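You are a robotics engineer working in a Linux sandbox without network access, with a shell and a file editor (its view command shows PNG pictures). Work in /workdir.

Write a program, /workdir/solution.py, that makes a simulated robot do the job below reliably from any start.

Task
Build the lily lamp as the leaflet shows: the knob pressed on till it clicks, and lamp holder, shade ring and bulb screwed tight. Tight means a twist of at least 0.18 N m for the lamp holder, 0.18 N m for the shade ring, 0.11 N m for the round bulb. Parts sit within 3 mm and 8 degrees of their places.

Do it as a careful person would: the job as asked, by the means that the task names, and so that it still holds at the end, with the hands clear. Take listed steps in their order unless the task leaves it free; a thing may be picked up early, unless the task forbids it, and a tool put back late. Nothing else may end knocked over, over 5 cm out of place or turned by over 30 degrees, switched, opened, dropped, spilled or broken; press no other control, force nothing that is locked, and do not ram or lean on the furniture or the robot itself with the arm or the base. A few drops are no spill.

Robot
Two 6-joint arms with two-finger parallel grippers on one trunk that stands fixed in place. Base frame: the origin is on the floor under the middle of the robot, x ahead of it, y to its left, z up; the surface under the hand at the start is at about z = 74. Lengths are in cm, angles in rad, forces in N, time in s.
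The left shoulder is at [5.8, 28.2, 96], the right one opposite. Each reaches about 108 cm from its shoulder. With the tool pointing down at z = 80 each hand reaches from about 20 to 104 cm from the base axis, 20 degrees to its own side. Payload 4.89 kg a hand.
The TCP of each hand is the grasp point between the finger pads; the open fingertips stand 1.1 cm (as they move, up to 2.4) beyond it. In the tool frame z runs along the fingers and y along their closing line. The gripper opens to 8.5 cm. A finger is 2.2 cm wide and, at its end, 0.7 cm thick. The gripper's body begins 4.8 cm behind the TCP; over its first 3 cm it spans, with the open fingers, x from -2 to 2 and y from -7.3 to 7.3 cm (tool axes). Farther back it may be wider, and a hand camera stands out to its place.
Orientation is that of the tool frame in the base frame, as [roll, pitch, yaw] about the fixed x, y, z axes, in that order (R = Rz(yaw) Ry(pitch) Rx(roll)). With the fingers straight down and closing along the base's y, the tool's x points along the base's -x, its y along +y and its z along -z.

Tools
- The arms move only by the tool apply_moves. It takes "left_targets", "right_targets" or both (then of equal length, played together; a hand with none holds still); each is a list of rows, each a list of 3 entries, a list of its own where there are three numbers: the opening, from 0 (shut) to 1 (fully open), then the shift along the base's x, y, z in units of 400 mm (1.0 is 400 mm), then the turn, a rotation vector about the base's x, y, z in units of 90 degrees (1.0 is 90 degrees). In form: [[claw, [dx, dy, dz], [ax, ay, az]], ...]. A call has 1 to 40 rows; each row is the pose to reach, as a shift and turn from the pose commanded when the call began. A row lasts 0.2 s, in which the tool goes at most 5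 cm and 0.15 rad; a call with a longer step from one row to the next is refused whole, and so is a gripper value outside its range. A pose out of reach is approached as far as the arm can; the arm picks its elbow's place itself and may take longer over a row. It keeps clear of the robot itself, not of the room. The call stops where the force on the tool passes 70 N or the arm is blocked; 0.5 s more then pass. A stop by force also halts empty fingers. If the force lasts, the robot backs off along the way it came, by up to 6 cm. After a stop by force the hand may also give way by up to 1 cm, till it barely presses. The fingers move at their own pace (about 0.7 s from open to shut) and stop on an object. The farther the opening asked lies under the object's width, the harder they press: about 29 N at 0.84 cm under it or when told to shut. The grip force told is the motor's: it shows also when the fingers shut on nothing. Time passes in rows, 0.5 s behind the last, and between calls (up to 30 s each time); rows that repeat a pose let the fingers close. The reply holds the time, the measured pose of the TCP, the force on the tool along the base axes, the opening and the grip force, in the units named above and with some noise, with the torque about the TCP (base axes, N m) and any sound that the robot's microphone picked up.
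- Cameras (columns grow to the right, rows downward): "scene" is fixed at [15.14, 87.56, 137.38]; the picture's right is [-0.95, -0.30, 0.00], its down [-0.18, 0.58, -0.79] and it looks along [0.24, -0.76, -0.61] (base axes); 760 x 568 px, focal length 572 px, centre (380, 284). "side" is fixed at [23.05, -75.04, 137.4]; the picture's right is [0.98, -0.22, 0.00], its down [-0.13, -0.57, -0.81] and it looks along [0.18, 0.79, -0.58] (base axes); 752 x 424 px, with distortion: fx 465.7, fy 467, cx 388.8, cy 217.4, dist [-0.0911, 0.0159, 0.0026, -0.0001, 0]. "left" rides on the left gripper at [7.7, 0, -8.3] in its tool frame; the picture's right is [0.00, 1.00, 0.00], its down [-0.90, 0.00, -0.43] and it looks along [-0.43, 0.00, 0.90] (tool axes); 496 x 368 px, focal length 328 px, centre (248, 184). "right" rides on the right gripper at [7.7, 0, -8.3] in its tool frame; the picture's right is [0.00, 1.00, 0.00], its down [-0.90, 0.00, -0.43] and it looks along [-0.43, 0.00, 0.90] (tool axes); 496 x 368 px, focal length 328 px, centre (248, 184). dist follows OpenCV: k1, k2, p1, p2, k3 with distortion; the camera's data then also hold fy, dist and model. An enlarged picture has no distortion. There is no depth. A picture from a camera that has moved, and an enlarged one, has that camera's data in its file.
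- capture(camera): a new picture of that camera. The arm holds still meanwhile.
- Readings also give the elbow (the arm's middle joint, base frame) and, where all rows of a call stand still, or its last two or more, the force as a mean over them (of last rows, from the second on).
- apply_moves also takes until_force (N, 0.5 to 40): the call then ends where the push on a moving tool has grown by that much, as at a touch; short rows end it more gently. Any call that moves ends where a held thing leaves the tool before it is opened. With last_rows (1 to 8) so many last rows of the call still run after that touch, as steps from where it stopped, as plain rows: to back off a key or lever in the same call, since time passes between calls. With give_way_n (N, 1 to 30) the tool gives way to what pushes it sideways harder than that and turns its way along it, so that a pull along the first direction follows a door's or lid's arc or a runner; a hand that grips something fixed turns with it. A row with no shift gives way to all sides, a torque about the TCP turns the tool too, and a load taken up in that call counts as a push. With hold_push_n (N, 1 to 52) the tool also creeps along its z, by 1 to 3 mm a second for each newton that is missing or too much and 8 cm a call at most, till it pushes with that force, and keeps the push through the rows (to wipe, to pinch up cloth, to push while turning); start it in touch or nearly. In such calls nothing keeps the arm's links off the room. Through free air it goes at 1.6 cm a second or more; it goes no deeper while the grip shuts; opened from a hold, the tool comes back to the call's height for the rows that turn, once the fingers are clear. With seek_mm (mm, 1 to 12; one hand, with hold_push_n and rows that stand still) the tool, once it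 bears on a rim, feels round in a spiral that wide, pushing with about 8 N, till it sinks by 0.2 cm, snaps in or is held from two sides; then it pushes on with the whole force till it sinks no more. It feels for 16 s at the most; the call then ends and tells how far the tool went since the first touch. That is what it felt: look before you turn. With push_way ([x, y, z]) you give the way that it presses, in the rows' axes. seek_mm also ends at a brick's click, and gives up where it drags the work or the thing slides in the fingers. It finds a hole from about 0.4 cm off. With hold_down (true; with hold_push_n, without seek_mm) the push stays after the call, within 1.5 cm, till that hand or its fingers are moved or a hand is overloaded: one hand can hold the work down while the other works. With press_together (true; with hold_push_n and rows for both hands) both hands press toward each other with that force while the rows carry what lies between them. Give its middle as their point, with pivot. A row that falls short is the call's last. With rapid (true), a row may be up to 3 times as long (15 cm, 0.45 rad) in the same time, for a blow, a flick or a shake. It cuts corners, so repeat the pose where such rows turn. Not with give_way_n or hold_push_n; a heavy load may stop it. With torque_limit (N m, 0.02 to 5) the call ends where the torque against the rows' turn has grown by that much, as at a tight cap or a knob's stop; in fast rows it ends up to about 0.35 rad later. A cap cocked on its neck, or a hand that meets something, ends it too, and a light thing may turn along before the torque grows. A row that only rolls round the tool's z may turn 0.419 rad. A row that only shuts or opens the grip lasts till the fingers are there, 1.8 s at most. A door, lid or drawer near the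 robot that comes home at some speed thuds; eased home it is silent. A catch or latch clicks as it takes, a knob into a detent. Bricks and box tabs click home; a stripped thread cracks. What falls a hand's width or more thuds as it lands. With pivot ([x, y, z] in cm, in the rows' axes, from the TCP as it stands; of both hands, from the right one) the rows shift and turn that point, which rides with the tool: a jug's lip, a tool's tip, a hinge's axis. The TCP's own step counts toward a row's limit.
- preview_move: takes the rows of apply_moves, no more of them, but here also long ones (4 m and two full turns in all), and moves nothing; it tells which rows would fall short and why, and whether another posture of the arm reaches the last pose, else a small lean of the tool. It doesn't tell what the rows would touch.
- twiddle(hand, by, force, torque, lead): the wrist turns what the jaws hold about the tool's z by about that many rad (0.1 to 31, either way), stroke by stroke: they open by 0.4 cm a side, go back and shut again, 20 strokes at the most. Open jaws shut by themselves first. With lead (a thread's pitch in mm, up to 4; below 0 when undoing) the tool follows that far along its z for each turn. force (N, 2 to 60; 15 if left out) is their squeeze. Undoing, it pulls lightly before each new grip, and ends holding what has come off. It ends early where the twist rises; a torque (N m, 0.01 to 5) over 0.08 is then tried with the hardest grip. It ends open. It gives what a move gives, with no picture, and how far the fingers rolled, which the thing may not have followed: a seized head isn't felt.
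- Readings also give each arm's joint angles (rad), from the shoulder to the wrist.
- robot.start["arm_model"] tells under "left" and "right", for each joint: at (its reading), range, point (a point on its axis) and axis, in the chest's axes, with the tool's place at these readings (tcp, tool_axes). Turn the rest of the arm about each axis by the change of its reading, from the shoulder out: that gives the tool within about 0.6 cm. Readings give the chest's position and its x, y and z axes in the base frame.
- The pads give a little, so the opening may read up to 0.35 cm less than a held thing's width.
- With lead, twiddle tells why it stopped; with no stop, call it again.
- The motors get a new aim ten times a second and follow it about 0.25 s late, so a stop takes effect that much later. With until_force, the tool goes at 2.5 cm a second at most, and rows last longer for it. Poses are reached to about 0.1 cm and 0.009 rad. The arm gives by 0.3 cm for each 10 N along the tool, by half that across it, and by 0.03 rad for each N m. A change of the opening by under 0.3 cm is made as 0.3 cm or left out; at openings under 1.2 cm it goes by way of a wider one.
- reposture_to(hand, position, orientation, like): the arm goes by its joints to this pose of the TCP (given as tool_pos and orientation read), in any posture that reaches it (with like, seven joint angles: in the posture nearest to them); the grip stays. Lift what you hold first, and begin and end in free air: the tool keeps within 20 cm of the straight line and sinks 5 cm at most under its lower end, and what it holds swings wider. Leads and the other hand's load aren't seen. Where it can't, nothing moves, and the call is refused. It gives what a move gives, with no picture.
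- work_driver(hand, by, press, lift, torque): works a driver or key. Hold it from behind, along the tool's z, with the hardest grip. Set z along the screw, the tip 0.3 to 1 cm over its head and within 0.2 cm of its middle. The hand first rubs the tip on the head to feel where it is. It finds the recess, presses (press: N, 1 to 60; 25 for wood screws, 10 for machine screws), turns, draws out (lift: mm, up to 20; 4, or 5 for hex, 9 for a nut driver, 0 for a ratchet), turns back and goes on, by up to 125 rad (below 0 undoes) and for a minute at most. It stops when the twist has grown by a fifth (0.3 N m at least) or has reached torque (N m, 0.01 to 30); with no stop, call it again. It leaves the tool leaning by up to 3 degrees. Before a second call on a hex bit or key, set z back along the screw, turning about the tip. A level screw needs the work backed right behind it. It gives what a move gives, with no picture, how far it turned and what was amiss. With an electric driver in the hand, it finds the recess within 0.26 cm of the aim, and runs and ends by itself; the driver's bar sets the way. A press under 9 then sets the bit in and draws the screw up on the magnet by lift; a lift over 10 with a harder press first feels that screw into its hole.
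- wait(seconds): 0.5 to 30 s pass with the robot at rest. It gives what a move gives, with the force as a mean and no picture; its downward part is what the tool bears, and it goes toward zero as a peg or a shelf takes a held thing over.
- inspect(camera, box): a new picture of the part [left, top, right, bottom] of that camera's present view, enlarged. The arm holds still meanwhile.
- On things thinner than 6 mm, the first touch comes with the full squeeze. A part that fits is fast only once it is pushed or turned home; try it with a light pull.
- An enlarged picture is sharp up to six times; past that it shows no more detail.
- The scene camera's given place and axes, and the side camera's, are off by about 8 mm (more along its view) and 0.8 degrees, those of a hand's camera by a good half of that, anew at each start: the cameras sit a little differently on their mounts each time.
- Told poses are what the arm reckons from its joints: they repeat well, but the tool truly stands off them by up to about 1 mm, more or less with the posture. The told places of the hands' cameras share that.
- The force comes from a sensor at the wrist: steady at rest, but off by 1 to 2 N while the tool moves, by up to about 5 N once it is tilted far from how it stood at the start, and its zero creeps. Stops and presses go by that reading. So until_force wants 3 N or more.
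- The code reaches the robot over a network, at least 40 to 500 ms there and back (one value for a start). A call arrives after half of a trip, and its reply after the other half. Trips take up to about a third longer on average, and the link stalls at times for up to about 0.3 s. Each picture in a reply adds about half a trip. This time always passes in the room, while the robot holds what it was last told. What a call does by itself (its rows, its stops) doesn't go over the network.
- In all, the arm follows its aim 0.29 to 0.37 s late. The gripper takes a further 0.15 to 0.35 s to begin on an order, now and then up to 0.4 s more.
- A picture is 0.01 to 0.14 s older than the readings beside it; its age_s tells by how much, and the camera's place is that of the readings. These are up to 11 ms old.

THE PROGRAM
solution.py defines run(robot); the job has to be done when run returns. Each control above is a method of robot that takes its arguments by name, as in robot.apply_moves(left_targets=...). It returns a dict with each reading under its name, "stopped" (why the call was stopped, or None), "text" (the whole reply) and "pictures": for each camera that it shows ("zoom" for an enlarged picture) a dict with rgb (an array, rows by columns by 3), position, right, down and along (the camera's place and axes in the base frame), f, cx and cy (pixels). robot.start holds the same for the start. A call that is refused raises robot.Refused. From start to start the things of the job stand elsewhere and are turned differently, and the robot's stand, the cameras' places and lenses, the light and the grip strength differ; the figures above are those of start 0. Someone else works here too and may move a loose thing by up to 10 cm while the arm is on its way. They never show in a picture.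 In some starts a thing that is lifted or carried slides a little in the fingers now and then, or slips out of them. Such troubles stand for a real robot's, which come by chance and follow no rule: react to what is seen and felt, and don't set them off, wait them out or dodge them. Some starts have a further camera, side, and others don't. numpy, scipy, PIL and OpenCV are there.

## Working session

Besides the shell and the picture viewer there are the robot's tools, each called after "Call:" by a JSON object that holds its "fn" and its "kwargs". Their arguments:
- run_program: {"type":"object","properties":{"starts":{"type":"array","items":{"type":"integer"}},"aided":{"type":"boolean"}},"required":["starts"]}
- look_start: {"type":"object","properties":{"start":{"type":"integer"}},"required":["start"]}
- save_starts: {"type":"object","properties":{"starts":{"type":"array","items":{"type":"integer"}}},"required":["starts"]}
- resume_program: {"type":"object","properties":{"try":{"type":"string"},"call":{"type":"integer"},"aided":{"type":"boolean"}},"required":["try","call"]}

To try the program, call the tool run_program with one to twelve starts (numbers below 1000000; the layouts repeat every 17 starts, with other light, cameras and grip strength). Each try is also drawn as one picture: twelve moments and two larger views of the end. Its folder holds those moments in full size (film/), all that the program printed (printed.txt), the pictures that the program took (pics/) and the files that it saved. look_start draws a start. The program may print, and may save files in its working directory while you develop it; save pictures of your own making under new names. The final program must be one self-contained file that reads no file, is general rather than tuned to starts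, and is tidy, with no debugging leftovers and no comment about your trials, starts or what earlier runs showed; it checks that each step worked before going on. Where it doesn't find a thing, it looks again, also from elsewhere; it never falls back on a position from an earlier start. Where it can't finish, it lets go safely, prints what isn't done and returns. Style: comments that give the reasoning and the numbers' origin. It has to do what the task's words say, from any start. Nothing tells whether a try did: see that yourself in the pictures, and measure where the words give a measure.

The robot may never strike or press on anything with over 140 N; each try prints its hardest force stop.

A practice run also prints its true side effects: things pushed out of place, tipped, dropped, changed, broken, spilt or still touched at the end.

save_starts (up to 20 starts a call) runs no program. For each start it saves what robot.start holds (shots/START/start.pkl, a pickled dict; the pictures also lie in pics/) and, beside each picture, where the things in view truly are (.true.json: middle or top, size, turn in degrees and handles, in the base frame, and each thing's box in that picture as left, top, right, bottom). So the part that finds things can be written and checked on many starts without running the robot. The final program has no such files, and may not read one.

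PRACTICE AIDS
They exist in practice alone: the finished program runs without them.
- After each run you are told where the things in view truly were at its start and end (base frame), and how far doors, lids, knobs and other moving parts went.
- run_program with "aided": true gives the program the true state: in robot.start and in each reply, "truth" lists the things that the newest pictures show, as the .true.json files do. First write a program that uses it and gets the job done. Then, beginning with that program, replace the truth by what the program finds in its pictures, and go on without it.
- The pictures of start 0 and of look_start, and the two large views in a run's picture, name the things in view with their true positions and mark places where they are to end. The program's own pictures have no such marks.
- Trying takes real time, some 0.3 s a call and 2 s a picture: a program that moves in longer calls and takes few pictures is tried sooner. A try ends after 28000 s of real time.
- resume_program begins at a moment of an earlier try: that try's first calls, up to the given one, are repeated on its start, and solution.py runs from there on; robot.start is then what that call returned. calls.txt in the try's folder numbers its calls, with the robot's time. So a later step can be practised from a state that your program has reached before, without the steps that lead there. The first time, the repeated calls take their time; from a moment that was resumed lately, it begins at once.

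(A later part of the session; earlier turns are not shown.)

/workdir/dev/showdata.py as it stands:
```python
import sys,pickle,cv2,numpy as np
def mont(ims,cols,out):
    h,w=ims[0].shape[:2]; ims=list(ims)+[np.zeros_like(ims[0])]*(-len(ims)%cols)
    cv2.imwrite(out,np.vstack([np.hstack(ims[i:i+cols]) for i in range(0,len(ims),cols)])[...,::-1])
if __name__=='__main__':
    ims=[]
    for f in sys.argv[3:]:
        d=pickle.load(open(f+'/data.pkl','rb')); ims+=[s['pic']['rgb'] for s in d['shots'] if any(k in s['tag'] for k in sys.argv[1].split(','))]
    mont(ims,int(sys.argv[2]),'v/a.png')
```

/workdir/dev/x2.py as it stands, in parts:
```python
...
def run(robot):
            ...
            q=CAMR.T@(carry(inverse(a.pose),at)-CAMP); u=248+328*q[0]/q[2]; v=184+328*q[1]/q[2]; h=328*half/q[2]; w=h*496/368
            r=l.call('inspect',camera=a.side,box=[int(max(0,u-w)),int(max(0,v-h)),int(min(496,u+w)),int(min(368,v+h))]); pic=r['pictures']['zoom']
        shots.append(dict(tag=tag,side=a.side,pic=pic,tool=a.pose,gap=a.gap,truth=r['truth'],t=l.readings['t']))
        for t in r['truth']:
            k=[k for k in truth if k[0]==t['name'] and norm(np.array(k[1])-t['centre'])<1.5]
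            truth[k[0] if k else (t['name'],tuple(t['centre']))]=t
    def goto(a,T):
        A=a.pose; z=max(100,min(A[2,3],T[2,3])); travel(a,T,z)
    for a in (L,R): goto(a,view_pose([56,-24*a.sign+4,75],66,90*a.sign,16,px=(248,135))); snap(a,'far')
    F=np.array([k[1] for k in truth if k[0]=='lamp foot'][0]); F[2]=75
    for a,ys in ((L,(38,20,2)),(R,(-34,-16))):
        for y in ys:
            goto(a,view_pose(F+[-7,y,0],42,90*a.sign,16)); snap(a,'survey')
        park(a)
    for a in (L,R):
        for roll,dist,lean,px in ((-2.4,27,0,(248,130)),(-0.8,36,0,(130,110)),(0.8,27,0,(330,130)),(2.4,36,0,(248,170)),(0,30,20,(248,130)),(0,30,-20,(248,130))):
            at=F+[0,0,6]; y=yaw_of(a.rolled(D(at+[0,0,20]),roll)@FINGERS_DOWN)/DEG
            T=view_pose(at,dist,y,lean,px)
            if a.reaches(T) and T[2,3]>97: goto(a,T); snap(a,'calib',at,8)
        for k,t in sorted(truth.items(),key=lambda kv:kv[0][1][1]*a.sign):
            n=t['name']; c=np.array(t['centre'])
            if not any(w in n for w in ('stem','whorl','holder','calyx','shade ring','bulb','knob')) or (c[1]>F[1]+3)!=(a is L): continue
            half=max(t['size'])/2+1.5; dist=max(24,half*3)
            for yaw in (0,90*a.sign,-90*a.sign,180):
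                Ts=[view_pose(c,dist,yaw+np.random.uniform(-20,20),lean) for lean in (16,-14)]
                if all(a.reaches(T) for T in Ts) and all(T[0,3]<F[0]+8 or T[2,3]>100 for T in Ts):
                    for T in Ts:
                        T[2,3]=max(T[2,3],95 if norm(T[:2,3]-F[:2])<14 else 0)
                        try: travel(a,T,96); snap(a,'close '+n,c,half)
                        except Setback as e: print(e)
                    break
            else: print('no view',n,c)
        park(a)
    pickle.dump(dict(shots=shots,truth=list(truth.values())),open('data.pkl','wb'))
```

View /workdir/v/a.png

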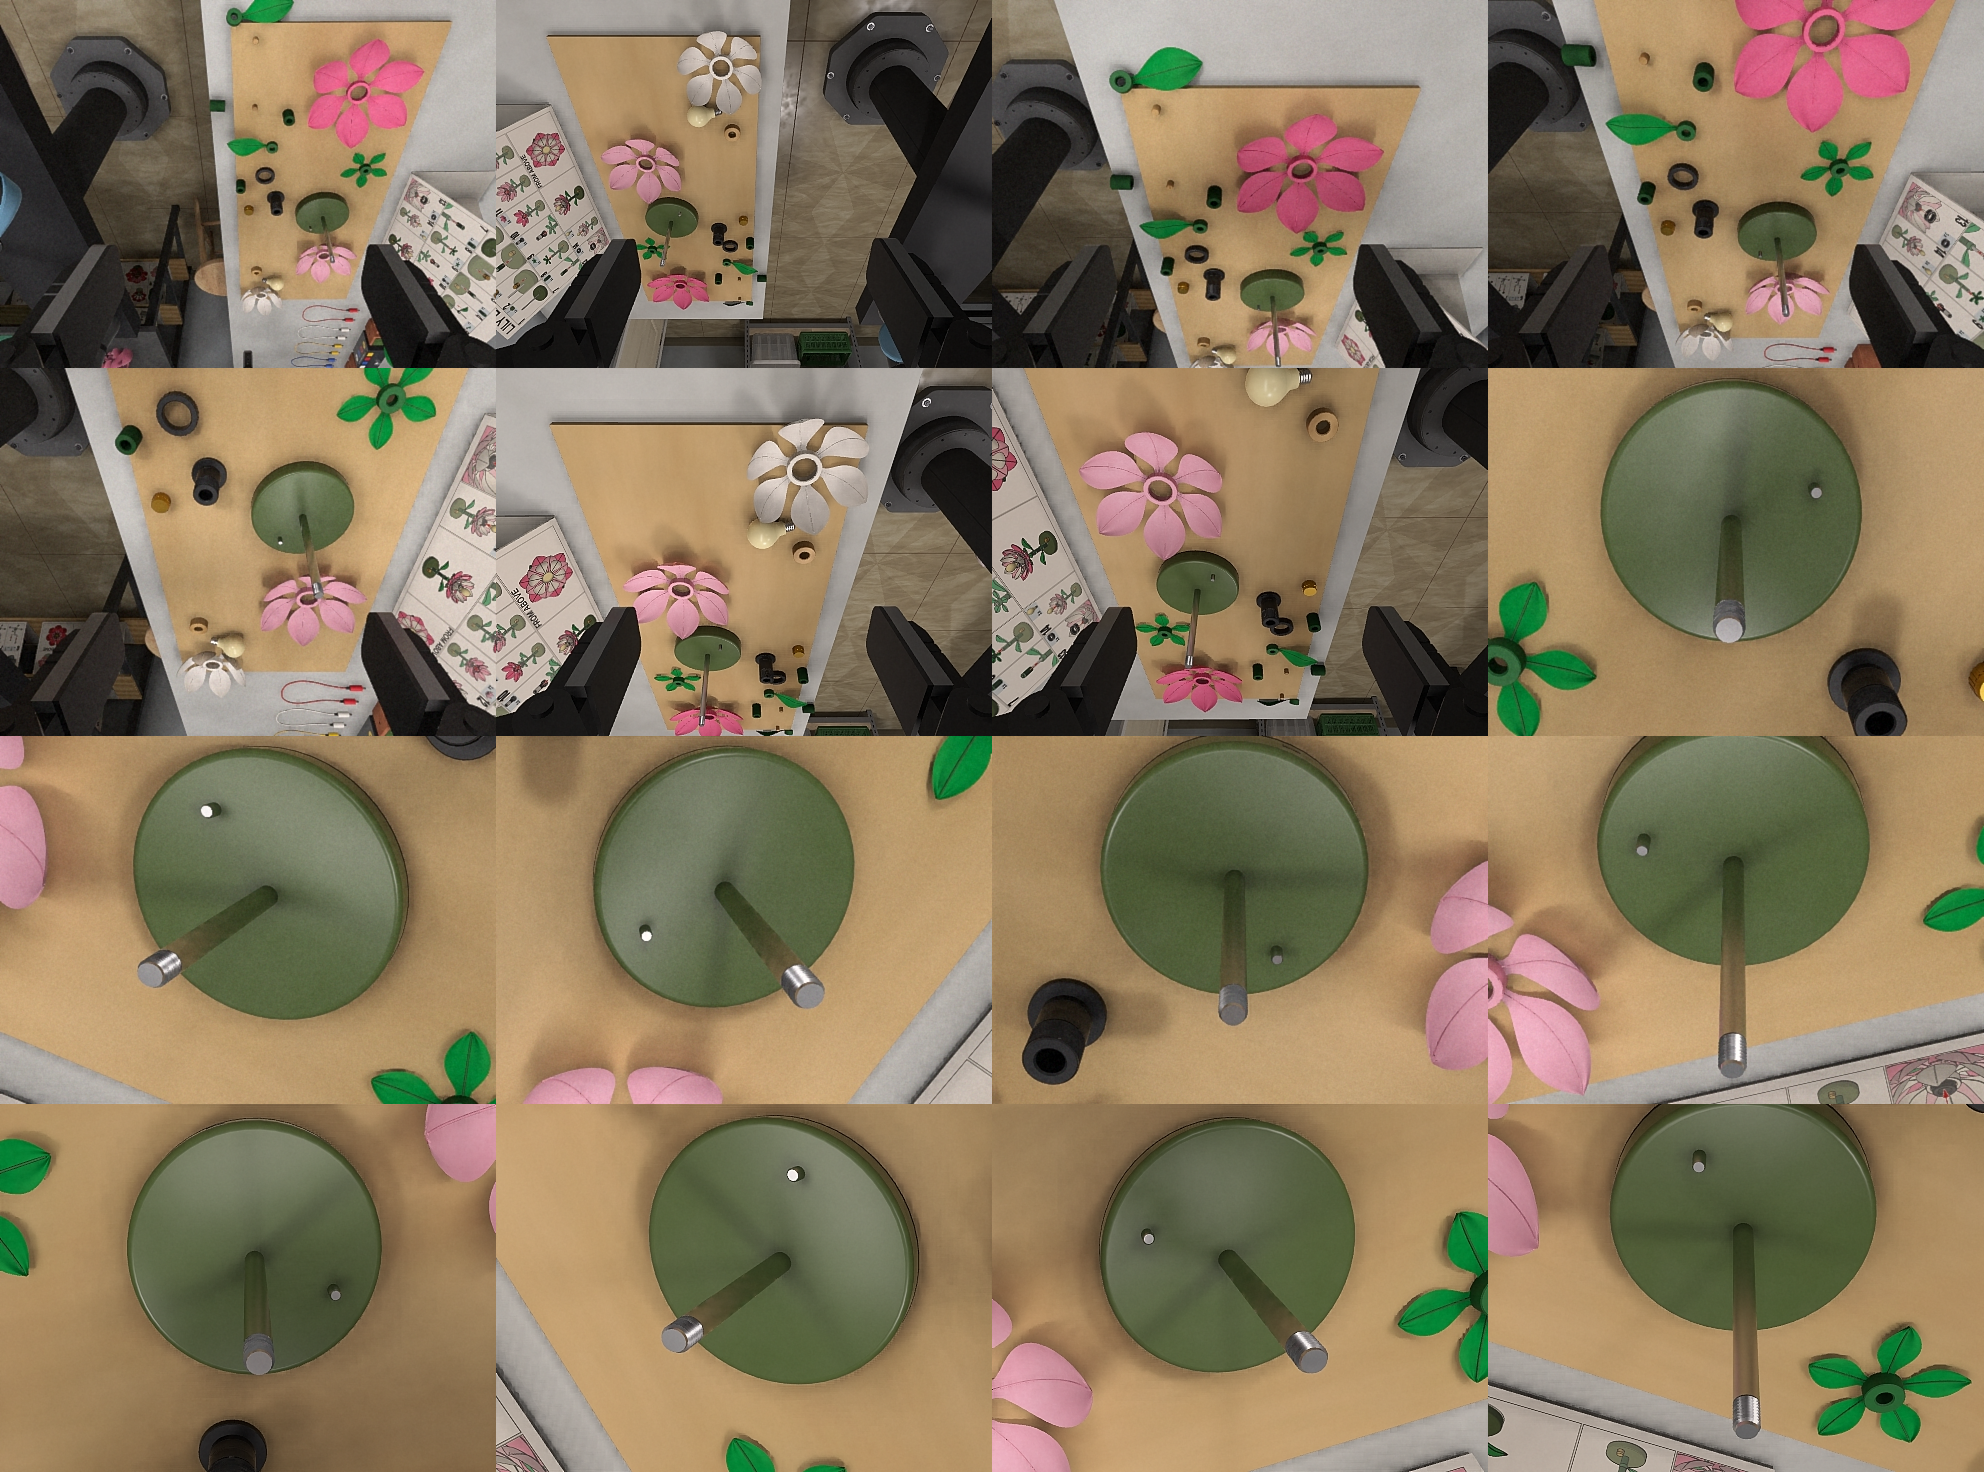

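```bash
cd /workdir && sed -i 's/66,90\*a.sign,16,px/66,90*a.sign,-16,px/; s/42,90\*a.sign,16))/42,90*a.sign,-16))/; s/for lean in (16,-14)/for lean in (14,-16)/' dev/x2.py && sed -i 's/and all(T\[0,3\]<F\[0\]+8 or T\[2,3\]>100 for T in Ts)/and all(T[0,3]<F[0]+14 or T[2,3]>100 for T in Ts)/' dev/x2.py && cat dev/src/00_head.py dev/src/20_arm.py dev/x1h.py dev/x2.py > solution.py
```

```text
(no output)
```

Call:
{"fn": "run_program", "kwargs": {"starts": [17,22,25,26,29,31,33,35], "aided": true}}

```text
start 17: the program ran to its end; ended at 194 s after 93 calls; force stops 0; side effects: none; picture: runs/015_start17/film.png
truly, at the start (base frame, cm): lamp foot middle [49.0, 10.0, 82.4], turned -90.0 degrees; stem sleeve middle [39.7, -8.2, 76.3], turned 4.0 degrees; stem leaf middle [29.8, 48.4, 75.8], turned 34.0 degrees; stem sleeve middle [25.6, 24.0, 75.1], turned -88.0 degrees; stem leaf middle [26.6, 34.1, 75.3], turned 100.0 degrees; stem sleeve middle [39.1, 46.0, 76.3], turned 179.0 degrees; green star calyx middle [56.5, 23.0, 75.5], turned -90.0 degrees; large petal whorl middle [51.0, 41.5, 76.8], turned -90.0 degrees; medium petal whorl middle [53.0, -8.5, 77.1], turned -90.0 degrees; small petal whorl middle [39.0, -30.3, 77.3], turned -69.0 degrees; lamp holder middle [45.7, 24.8, 77.3], turned -119.0 degrees; shade ring middle [28.8, 7.5, 75.5], turned 46.0 degrees; round bulb middle [29.5, -15.6, 76.5], turned -137.0 degrees; dimmer knob middle [38.6, 20.7, 75.7], turned 51.0 degrees; lily lamp leaflet middle [77.3, 7.3, 87.3], turned -91.0 degrees; red plug middle [67.6, -40.9, 74.7], turned -90.0 degrees
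truly, at the end (base frame, cm): lamp foot middle [49.0, 10.0, 82.4], turned -90.0 degrees; stem sleeve middle [39.7, -8.2, 76.3], turned 4.0 degrees; stem leaf middle [29.8, 48.4, 75.8], turned 34.0 degrees; stem sleeve middle [25.6, 24.0, 75.1], turned -88.0 degrees; stem leaf middle [26.6, 34.1, 75.3], turned 100.0 degrees; stem sleeve middle [39.1, 46.0, 76.3], turned 179.0 degrees; green star calyx middle [56.5, 23.0, 75.5], turned -90.0 degrees; large petal whorl middle [51.0, 41.5, 76.8], turned -90.0 degrees; medium petal whorl middle [53.0, -8.5, 77.1], turned -90.0 degrees; small petal whorl middle [39.0, -30.3, 77.3], turned -69.0 degrees; lamp holder middle [45.7, 24.8, 77.3], turned -119.0 degrees; shade ring middle [28.8, 7.5, 75.5], turned 46.0 degrees; round bulb middle [29.5, -15.6, 76.5], turned -137.0 degrees; dimmer knob middle [38.6, 20.7, 75.7], turned 51.0 degrees; red lead middle [56.7, -44.5, 74.3]; white lead middle [56.7, -59.5, 74.3]
the left arm didn't get through: out of reach

start 22: the program ran to its end; ended at 181 s after 90 calls; force stops 0; side effects: none; picture: runs/015_start22/film.png
truly, at the start (base frame, cm): lamp foot middle [43.8, 0.3, 82.4], turned -90.0 degrees; stem sleeve middle [34.1, -0.8, 76.3], turned 170.0 degrees; stem leaf middle [22.0, 45.0, 74.8], turned 93.0 degrees; stem sleeve middle [25.9, -1.5, 76.3], turned -85.0 degrees; stem leaf middle [25.4, 18.5, 76.2], turned 58.0 degrees; stem sleeve middle [34.2, 42.5, 76.3], turned -168.0 degrees; green star calyx middle [51.4, 13.3, 75.5], turned -90.0 degrees; large petal whorl middle [45.9, 31.8, 76.8], turned -90.0 degrees; medium petal whorl middle [47.8, -18.2, 77.1], turned -90.0 degrees; small petal whorl middle [47.7, -36.6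, 77.3], turned -161.0 degrees; lamp holder middle [24.1, -11.4, 77.3], turned -41.0 degrees; shade ring middle [32.3, 9.1, 75.5], turned 80.0 degrees; round bulb middle [25.6, 8.0, 76.5], turned 50.0 degrees; dimmer knob middle [28.0, -30.1, 75.7], turned 130.0 degrees; red plug middle [62.6, -50.9, 74.7], turned -90.0 degrees; lily lamp leaflet middle [71.9, 2.7, 87.3], turned -95.0 degrees
truly, at the end (base frame, cm): lamp foot middle [43.8, 0.3, 82.4], turned -90.0 degrees; stem sleeve middle [34.1, -0.8, 76.3], turned 170.0 degrees; stem leaf middle [22.0, 45.0, 74.8], turned 93.0 degrees; stem sleeve middle [25.9, -1.5, 76.3], turned -85.0 degrees; stem leaf middle [25.4, 18.5, 76.2], turned 58.0 degrees; stem sleeve middle [34.2, 42.5, 76.3], turned -168.0 degrees; green star calyx middle [51.4, 13.3, 75.5], turned -90.0 degrees; large petal whorl middle [45.9, 31.8, 76.8], turned -90.0 degrees; medium petal whorl middle [47.8, -18.2, 77.1], turned -90.0 degrees; small petal whorl middle [47.7, -36.6, 77.3], turned -161.0 degrees; lamp holder middle [24.1, -11.4, 77.3], turned -41.0 degrees; shade ring middle [32.3, 9.1, 75.5], turned 80.0 degrees; round bulb middle [25.6, 8.0, 76.5], turned 50.0 degrees; dimmer knob middle [28.0, -30.1, 75.7], turned 130.0 degrees; red lead middle [51.7, -54.5, 74.3]; red plug middle [62.6, -50.9, 74.7], turned -90.0 degrees
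no view stem leaf [22.  45.  74.8]

start 25: the program ran to its end; ended at 210 s after 94 calls; force stops 0; side effects: none; picture: runs/015_start25/film.png
truly, at the start (base frame, cm): lamp foot middle [49.0, 0.0, 82.4], turned -90.0 degrees; stem sleeve middle [39.4, 24.7, 76.3], turned 96.0 degrees; stem leaf middle [35.2, 40.5, 76.2], turned 56.0 degrees; stem sleeve middle [38.9, 18.5, 76.3], turned 167.0 degrees; stem leaf middle [32.5, 24.4, 76.2], turned -90.0 degrees; stem sleeve middle [34.5, 12.9, 76.3], turned 95.0 degrees; green star calyx middle [56.5, 13.0, 75.5], turned -90.0 degrees; large petal whorl middle [53.0, 32.2, 76.8], turned -94.0 degrees; medium petal whorl middle [53.0, -18.5, 77.1], turned -90.0 degrees; small petal whorl middle [39.0, -42.5, 77.3], turned 24.0 degrees; lamp holder middle [36.6, -14.4, 77.3], turned -76.0 degrees; shade ring middle [28.8, -28.9, 75.5], turned 88.0 degrees; round bulb middle [36.5, 3.7, 76.5], turned 9.0 degrees; dimmer knob middle [27.1, 21.8, 74.8], turned 66.0 degrees; lily lamp leaflet middle [74.9, 5.5, 87.3], turned -88.0 degrees; red plug middle [67.6, -50.9, 74.7], turned -90.0 degrees
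truly, at the end (base frame, cm): lamp foot middle [49.0, 0.0, 82.4], turned -90.0 degrees; stem sleeve middle [39.4, 24.7, 76.3], turned 96.0 degrees; stem leaf middle [35.2, 40.5, 76.2], turned 56.0 degrees; stem sleeve middle [38.9, 18.5, 76.3], turned 167.0 degrees; stem leaf middle [32.5, 24.4, 76.2], turned -90.0 degrees; stem sleeve middle [34.5, 12.9, 76.3], turned 95.0 degrees; green star calyx middle [56.5, 13.0, 75.5], turned -90.0 degrees; large petal whorl middle [53.0, 32.2, 76.8], turned -94.0 degrees; medium petal whorl middle [53.0, -18.5, 77.1], turned -90.0 degrees; small petal whorl middle [39.0, -42.5, 77.3], turned 24.0 degrees; lamp holder middle [36.6, -14.4, 77.3], turned -76.0 degrees; shade ring middle [28.8, -28.9, 75.5], turned 88.0 degrees; round bulb middle [36.5, 3.7, 76.5], turned 9.0 degrees; dimmer knob middle [27.1, 21.8, 74.8], turned 66.0 degrees; red lead middle [56.7, -54.5, 74.3]; red plug middle [67.6, -50.9, 74.7], turned -90.0 degrees

start 26: the program crashed; ended at 18 s after 9 calls; force stops 0; side effects: none; picture: runs/015_start26/film.png
truly, at the start (base frame, cm): lamp foot middle [59.0, 0.0, 82.4], turned -90.0 degrees; stem sleeve middle [35.4, 9.6, 75.1], turned 95.0 degrees; stem leaf middle [42.3, 35.8, 76.2], turned 24.0 degrees; stem sleeve middle [37.1, -5.1, 75.4], turned -164.0 degrees; stem leaf middle [41.0, 22.2, 76.2], turned 164.0 degrees; stem sleeve middle [46.2, -3.2, 76.3], turned -5.0 degrees; green star calyx middle [66.5, 13.0, 75.5], turned -90.0 degrees; large petal whorl middle [61.0, 31.5, 76.8], turned -90.0 degrees; medium petal whorl middle [63.0, -18.5, 77.1], turned -90.0 degrees; small petal whorl middle [45.9, -39.8, 77.3], turned 128.0 degrees; lamp holder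 middle [45.6, 3.2, 77.3], turned -158.0 degrees; shade ring middle [46.4, 14.5, 75.5], turned -80.0 degrees; round bulb middle [50.7, -21.0, 76.5], turned -13.0 degrees; dimmer knob middle [49.4, 20.8, 75.7], turned 21.0 degrees; red lead middle [66.7, -54.5, 74.3]; lamp work board middle [56.0, 0.0, 75.2], turned -90.0 degrees
truly, at the end (base frame, cm): lamp foot middle [59.0, 0.0, 82.4], turned -90.0 degrees; stem sleeve middle [35.4, 9.6, 75.1], turned 95.0 degrees; stem leaf middle [42.3, 35.8, 76.2], turned 24.0 degrees; stem sleeve middle [37.1, -5.1, 75.4], turned -164.0 degrees; stem leaf middle [41.0, 22.2, 76.2], turned 164.0 degrees; stem sleeve middle [46.2, -3.2, 76.3], turned -5.0 degrees; green star calyx middle [66.5, 13.0, 75.5], turned -90.0 degrees; large petal whorl middle [61.0, 31.5, 76.8], turned -90.0 degrees; medium petal whorl middle [63.0, -18.5, 77.1], turned -90.0 degrees; small petal whorl middle [45.9, -39.8, 77.3], turned 128.0 degrees; lamp holder middle [45.6, 3.2, 77.3], turned -158.0 degrees; shade ring middle [46.4, 14.5, 75.5], turned -80.0 degrees; round bulb middle [50.7, -21.0, 76.5], turned -13.0 degrees; dimmer knob middle [49.4, 20.8, 75.7], turned 21.0 degrees; lamp work board middle [56.0, 0.0, 75.2], turned -90.0 degrees; lily lamp leaflet middle [87.5, 8.1, 87.3], turned -96.0 degrees
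Traceback (most recent call last):
  File "solution.py", line 327, in run
    goto(a,view_pose(F+[-7,y,0],42,90*a.sign,-16)); snap(a,'survey')
    ~~~~^^^^^^^^^^^^^^^^^^^^^^^^^^^^^^^^^^^^^^^^^^
  File "solution.py", line 322, in goto
    A=a.pose; z=max(100,min(A[2,3],T[2,3])); travel(a,T,z)
                                             ~~~~~~^^^^^^^
  File "solution.py", line 284, in travel
    a.follow(a.line(A,A2)+a.arc(A2,B)+a.line(B,T))
    ~~~~~~~~^^^^^^^^^^^^^^^^^^^^^^^^^^^^^^^^^^^^^^
  File "solution.py", line 231, in follow
    raise Setback(f"the {self.side} arm didn't get through: {stopped or 'out of reach'}")
<run_path>.Setback: the left arm didn't get through: out of reach

start 29: the program ran to its end; ended at 179 s after 92 calls; force stops 0; side effects: none; picture: runs/015_start29/film.png
truly, at the start (base frame, cm): lamp foot middle [53.6, 11.0, 82.4], turned -90.0 degrees; stem sleeve middle [31.0, 8.2, 75.1], turned -93.0 degrees; stem leaf middle [39.0, 54.4, 75.1], turned -167.0 degrees; stem sleeve middle [52.1, 24.5, 76.3], turned 66.0 degrees; stem leaf middle [33.6, 19.7, 76.2], turned -81.0 degrees; stem sleeve middle [41.3, 14.8, 76.3], turned -71.0 degrees; green star calyx middle [61.0, 24.0, 75.5], turned -90.0 degrees; large petal whorl middle [55.4, 42.5, 76.8], turned -90.0 degrees; medium petal whorl middle [57.7, -7.5, 77.1], turned -90.0 degrees; small petal whorl middle [44.4, -32.8, 77.2], turned 22.0 degrees; lamp holder middle [41.5, 22.3, 77.3], turned -103.0 degrees; shade ring middle [41.2, 4.7, 75.5], turned -33.0 degrees; dimmer knob middle [42.9, 29.2, 75.7], turned 27.0 degrees; red plug middle [72.6, -40.9, 74.7], turned -90.0 degrees; red lead middle [61.7, -44.5, 74.3]; red plug middle [72.6, -48.1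, 74.7], turned -90.0 degrees
truly, at the end (base frame, cm): lamp foot middle [53.6, 11.0, 82.4], turned -90.0 degrees; stem sleeve middle [31.0, 8.2, 75.1], turned -93.0 degrees; stem leaf middle [39.0, 54.4, 75.1], turned -167.0 degrees; stem sleeve middle [52.1, 24.5, 76.3], turned 66.0 degrees; stem leaf middle [33.6, 19.7, 76.2], turned -81.0 degrees; stem sleeve middle [41.3, 14.8, 76.3], turned -71.0 degrees; green star calyx middle [61.0, 24.0, 75.5], turned -90.0 degrees; large petal whorl middle [55.4, 42.5, 76.8], turned -90.0 degrees; medium petal whorl middle [57.7, -7.5, 77.1], turned -90.0 degrees; small petal whorl middle [44.4, -32.8, 77.2], turned 22.0 degrees; lamp holder middle [41.5, 22.3, 77.3], turned -103.0 degrees; shade ring middle [41.2, 4.7, 75.5], turned -33.0 degrees; round bulb middle [39.1, -19.5, 76.5], turned 36.0 degrees; dimmer knob middle [42.9, 29.2, 75.7], turned 27.0 degrees; red lead middle [61.7, -44.5, 74.3]; white lead middle [61.7, -59.5, 74.3]

start 31: the program ran to its end; ended at 202 s after 94 calls; force stops 0; side effects: none; picture: runs/015_start31/film.png
truly, at the start (base frame, cm): lamp foot middle [49.0, 10.0, 82.4], turned -90.0 degrees; stem sleeve middle [26.0, 7.0, 75.1], turned 96.0 degrees; stem leaf middle [32.5, 46.4, 76.2], turned -90.0 degrees; stem sleeve middle [28.7, -4.2, 76.3], turned 7.0 degrees; stem leaf middle [31.8, 33.0, 76.2], turned 135.0 degrees; stem sleeve middle [38.5, 46.6, 76.3], turned -106.0 degrees; green star calyx middle [56.5, 23.0, 75.5], turned -90.0 degrees; large petal whorl middle [51.0, 41.5, 76.8], turned -90.0 degrees; medium petal whorl middle [53.0, -8.5, 77.1], turned -90.0 degrees; small petal whorl middle [35.7, -26.0, 77.3], turned -171.0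 degrees; lamp holder middle [28.8, 18.2, 77.3], turned 104.0 degrees; shade ring middle [27.5, -12.6, 75.2], turned 159.0 degrees; round bulb middle [51.8, -27.1, 76.5], turned -147.0 degrees; dimmer knob middle [37.4, 5.9, 75.7], turned 89.0 degrees; lamp work board middle [46.0, 10.0, 75.2], turned -90.0 degrees; red plug middle [67.6, -40.9, 74.7], turned -90.0 degrees
truly, at the end (base frame, cm): lamp foot middle [49.0, 10.0, 82.4], turned -90.0 degrees; stem sleeve middle [26.0, 7.0, 75.1], turned 96.0 degrees; stem leaf middle [32.5, 46.4, 76.2], turned -90.0 degrees; stem sleeve middle [28.7, -4.2, 76.3], turned 7.0 degrees; stem leaf middle [31.8, 33.0, 76.2], turned 135.0 degrees; stem sleeve middle [38.5, 46.6, 76.3], turned -106.0 degrees; green star calyx middle [56.5, 23.0, 75.5], turned -90.0 degrees; large petal whorl middle [51.0, 41.5, 76.8], turned -90.0 degrees; medium petal whorl middle [53.0, -8.5, 77.1], turned -90.0 degrees; small petal whorl middle [35.7, -26.0, 77.3], turned -171.0 degrees; lamp holder middle [28.8, 18.2, 77.3], turned 104.0 degrees; shade ring middle [27.5, -12.6, 75.2], turned 159.0 degrees; round bulb middle [51.8, -27.1, 76.5], turned -147.0 degrees; dimmer knob middle [37.4, 5.9, 75.7], turned 89.0 degrees; red lead middle [56.7, -44.5, 74.3]; white lead middle [56.7, -59.5, 74.3]

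start 33: the program ran to its end; ended at 195 s after 94 calls; force stops 0; side effects: none; picture: runs/015_start33/film.png
truly, at the start (base frame, cm): lamp foot middle [48.8, 4.9, 82.4], turned -90.0 degrees; stem sleeve middle [46.9, 23.3, 76.3], turned 63.0 degrees; stem leaf middle [30.5, 37.5, 76.2], turned -70.0 degrees; stem sleeve middle [40.4, 16.2, 76.3], turned 17.0 degrees; stem leaf middle [29.2, 26.1, 76.2], turned -166.0 degrees; stem sleeve middle [39.4, -4.7, 76.3], turned 29.0 degrees; green star calyx middle [56.2, 17.9, 75.5], turned -90.0 degrees; large petal whorl middle [50.6, 36.4, 76.8], turned -90.0 degrees; medium petal whorl middle [52.8, -13.6, 77.1], turned -90.0 degrees; small petal whorl middle [50.0, -34.2, 77.3], turned -81.0 degrees; lamp holder middle [33.8, -3.3, 77.3], turned 169.0 degrees; shade ring middle [31.5, -28.8, 75.5], turned 43.0 degrees; round bulb middle [27.5, 10.4, 76.1], turned -158.0 degrees; dimmer knob middle [36.7, 3.8, 75.7], turned 144.0 degrees; red plug middle [67.6, -45.9, 74.7], turned -90.0 degrees; lily lamp leaflet middle [75.6, -0.2, 87.3], turned -93.0 degrees
truly, at the end (base frame, cm): lamp foot middle [48.8, 4.9, 82.4], turned -90.0 degrees; stem sleeve middle [46.9, 23.3, 76.3], turned 63.0 degrees; stem leaf middle [30.5, 37.5, 76.2], turned -70.0 degrees; stem sleeve middle [40.4, 16.2, 76.3], turned 17.0 degrees; stem leaf middle [29.2, 26.1, 76.2], turned -166.0 degrees; stem sleeve middle [39.4, -4.7, 76.3], turned 29.0 degrees; green star calyx middle [56.2, 17.9, 75.5], turned -90.0 degrees; large petal whorl middle [50.6, 36.4, 76.8], turned -90.0 degrees; medium petal whorl middle [52.8, -13.6, 77.1], turned -90.0 degrees; small petal whorl middle [50.0, -34.2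, 77.3], turned -81.0 degrees; lamp holder middle [33.8, -3.3, 77.3], turned 169.0 degrees; shade ring middle [31.5, -28.8, 75.5], turned 43.0 degrees; round bulb middle [27.5, 10.4, 76.1], turned -158.0 degrees; dimmer knob middle [36.7, 3.8, 75.7], turned 144.0 degrees; red lead middle [56.7, -49.5, 74.3]; white lead middle [56.7, -64.5, 74.3]

start 35: the program ran to its end; ended at 174 s after 88 calls; force stops 0; side effects: none; picture: runs/015_start35/film.png
truly, at the start (base frame, cm): lamp foot middle [74.0, 5.0, 82.4], turned -90.0 degrees; stem sleeve middle [63.8, 31.9, 76.3], turned 55.0 degrees; stem leaf middle [58.1, 49.7, 74.8], turned 6.0 degrees; stem sleeve middle [50.6, 33.7, 75.1], turned 87.0 degrees; stem leaf middle [57.2, 25.4, 76.2], turned 167.0 degrees; stem sleeve middle [54.5, 14.5, 76.3], turned 77.0 degrees; green star calyx middle [81.5, 18.0, 75.5], turned -90.0 degrees; large petal whorl middle [76.0, 36.5, 76.8], turned -90.0 degrees; medium petal whorl middle [77.1, -12.2, 77.1], turned 87.0 degrees; small petal whorl middle [60.1, -33.2, 77.3], turned -77.0 degrees; lamp holder middle [62.6, 9.8, 77.3], turned -178.0 degrees; shade ring middle [59.9, 16.9, 75.5], turned 167.0 degrees; round bulb middle [63.5, -24.6, 76.5], turned 10.0 degrees; dimmer knob middle [56.3, 6.1, 75.7], turned 14.0 degrees; lamp work board middle [71.0, 5.0, 75.2], turned -90.0 degrees
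truly, at the end (base frame, cm): lamp foot middle [74.0, 5.0, 82.4], turned -90.0 degrees; stem sleeve middle [63.8, 31.9, 76.3], turned 55.0 degrees; stem leaf middle [58.1, 49.7, 74.8], turned 6.0 degrees; stem sleeve middle [50.6, 33.7, 75.1], turned 87.0 degrees; stem leaf middle [57.2, 25.4, 76.2], turned 167.0 degrees; stem sleeve middle [54.5, 14.5, 76.3], turned 77.0 degrees; green star calyx middle [81.5, 18.0, 75.5], turned -90.0 degrees; large petal whorl middle [76.0, 36.5, 76.8], turned -90.0 degrees; medium petal whorl middle [77.1, -12.2, 77.1], turned 87.0 degrees; small petal whorl middle [60.1, -33.2, 77.3], turned -77.0 degrees; lamp holder middle [62.6, 9.8, 77.3], turned -178.0 degrees; shade ring middle [59.9, 16.9, 75.5], turned 167.0 degrees; round bulb middle [63.5, -24.6, 76.5], turned 10.0 degrees; dimmer knob middle [56.3, 6.1, 75.7], turned 14.0 degrees
```

```bash
cd /workdir; python3 dev/showdata.py far,survey 7 runs/015_start* && python3 -c "
import cv2; a=cv2.imread('v/a.png'); cv2.imwrite('v/a.png',cv2.resize(a,None,fx=.57,fy=.57,interpolation=cv2.INTER_AREA))"
```

```text
Traceback (most recent call last):
  File "/workdir/dev/showdata.py", line 8, in <module>
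    d=pickle.load(open(f+'/data.pkl','rb')); ims+=[s['pic']['rgb'] for s in d['shots'] if any(k in s['tag'] for k in sys.argv[1].split(','))]
                  ~~~~^^^^^^^^^^^^^^^^^^^^
FileNotFoundError: [Errno 2] No such file or directory: 'runs/015_start26/data.pkl'
```

View /workdir/v/a.png

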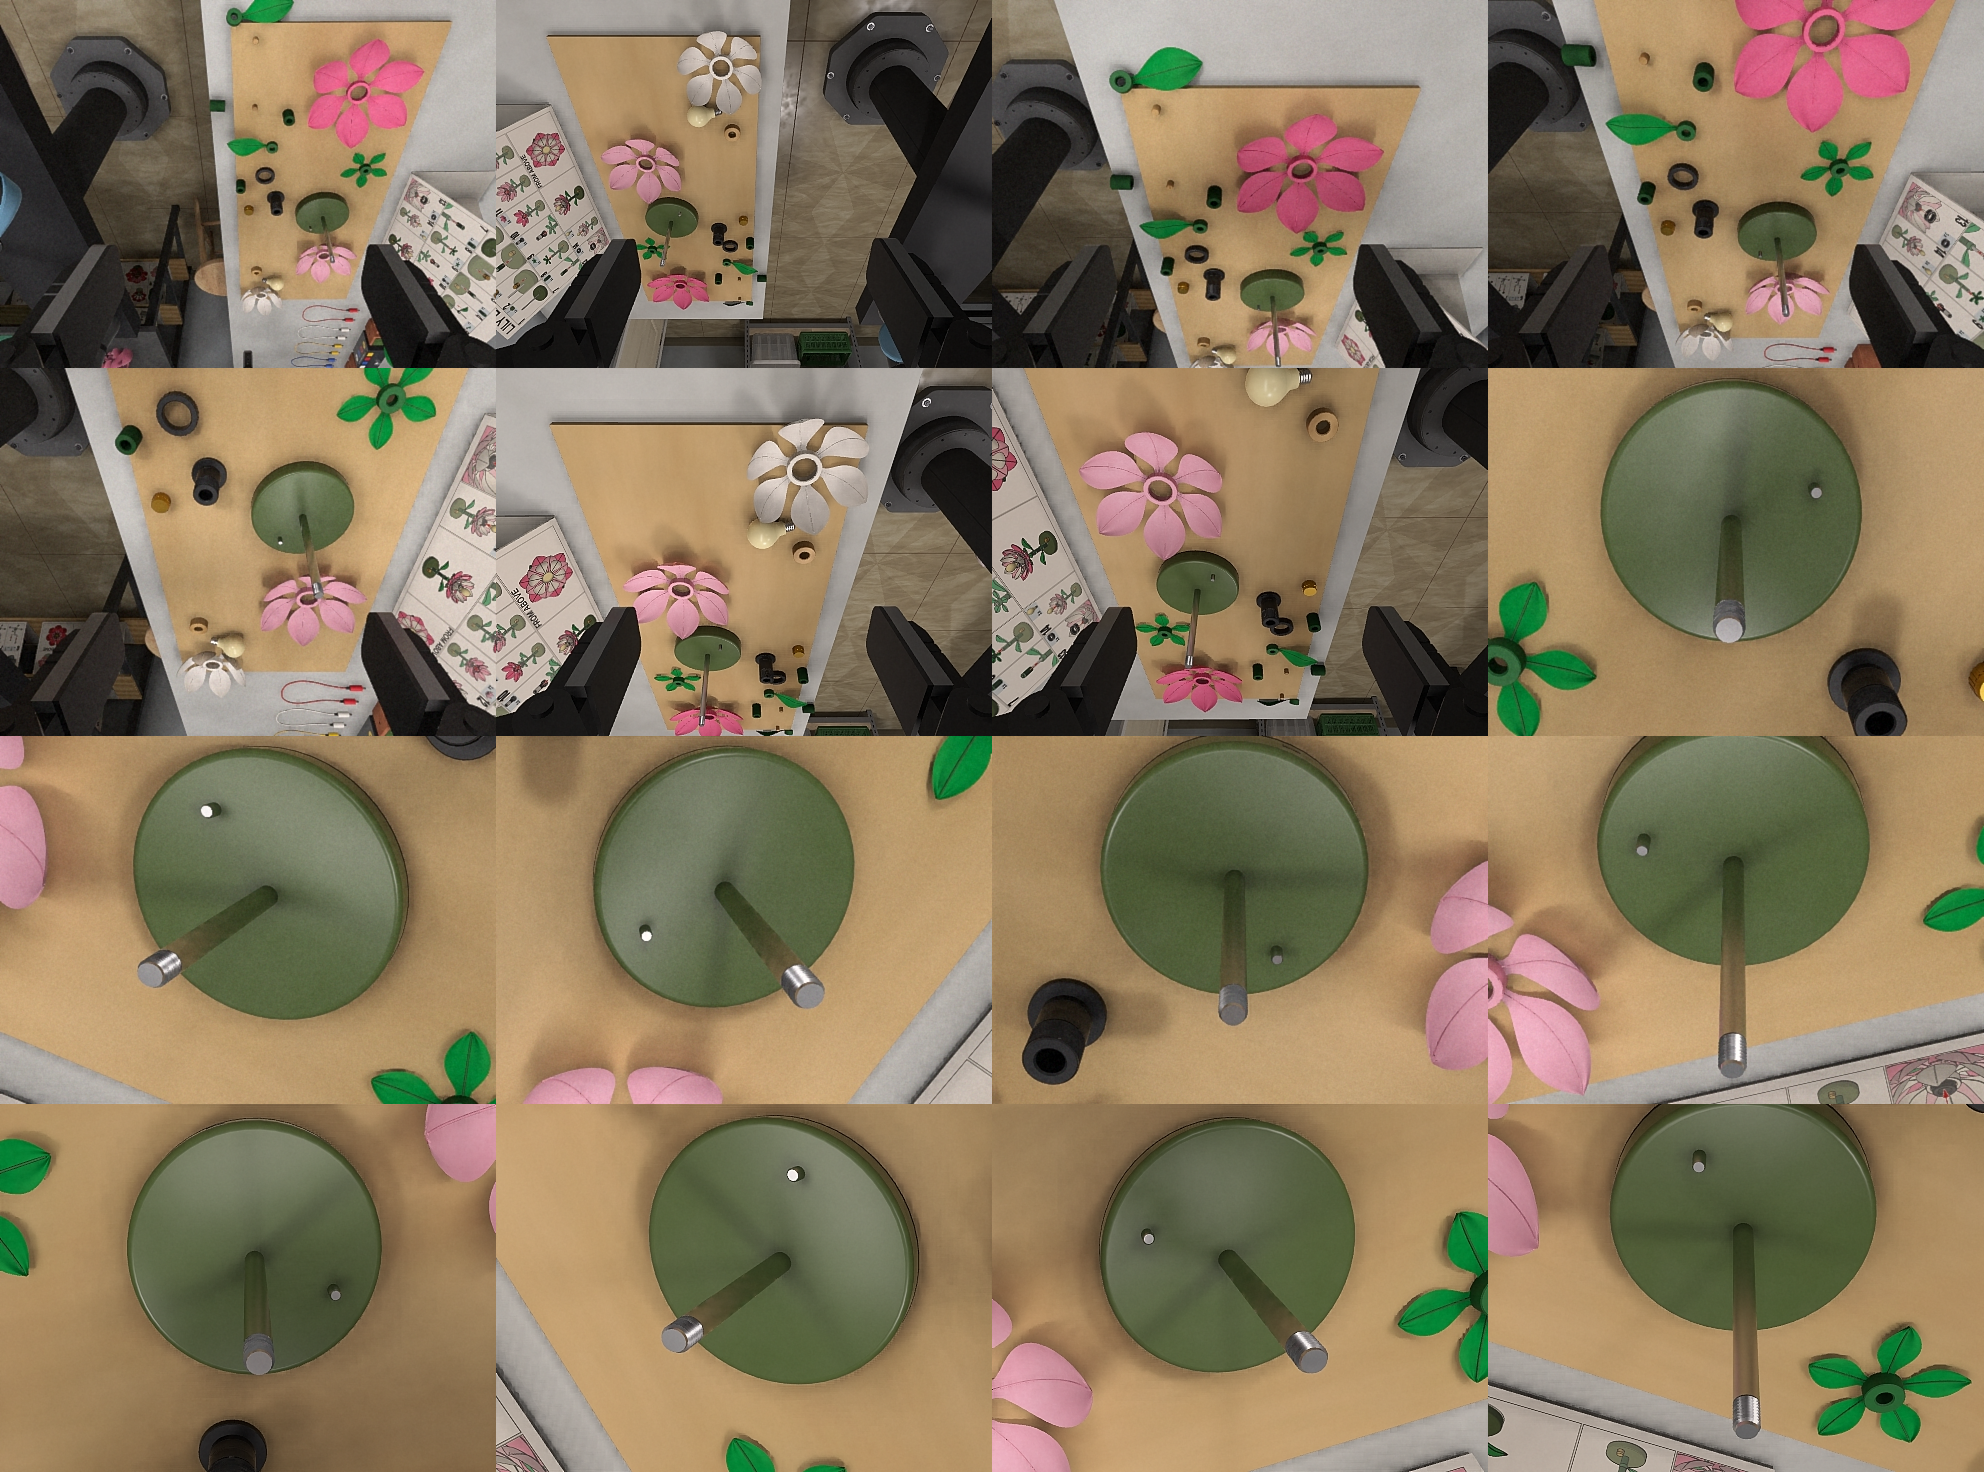

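```bash
cd /workdir; python3 dev/showdata.py far,survey 7 $(dirname runs/015_start*/data.pkl) && python3 -c "
import cv2; a=cv2.imread('v/a.png'); cv2.imwrite('v/a.png',cv2.resize(a,None,fx=.57,fy=.57,interpolation=cv2.INTER_AREA))"
```

```text
(no output)
```

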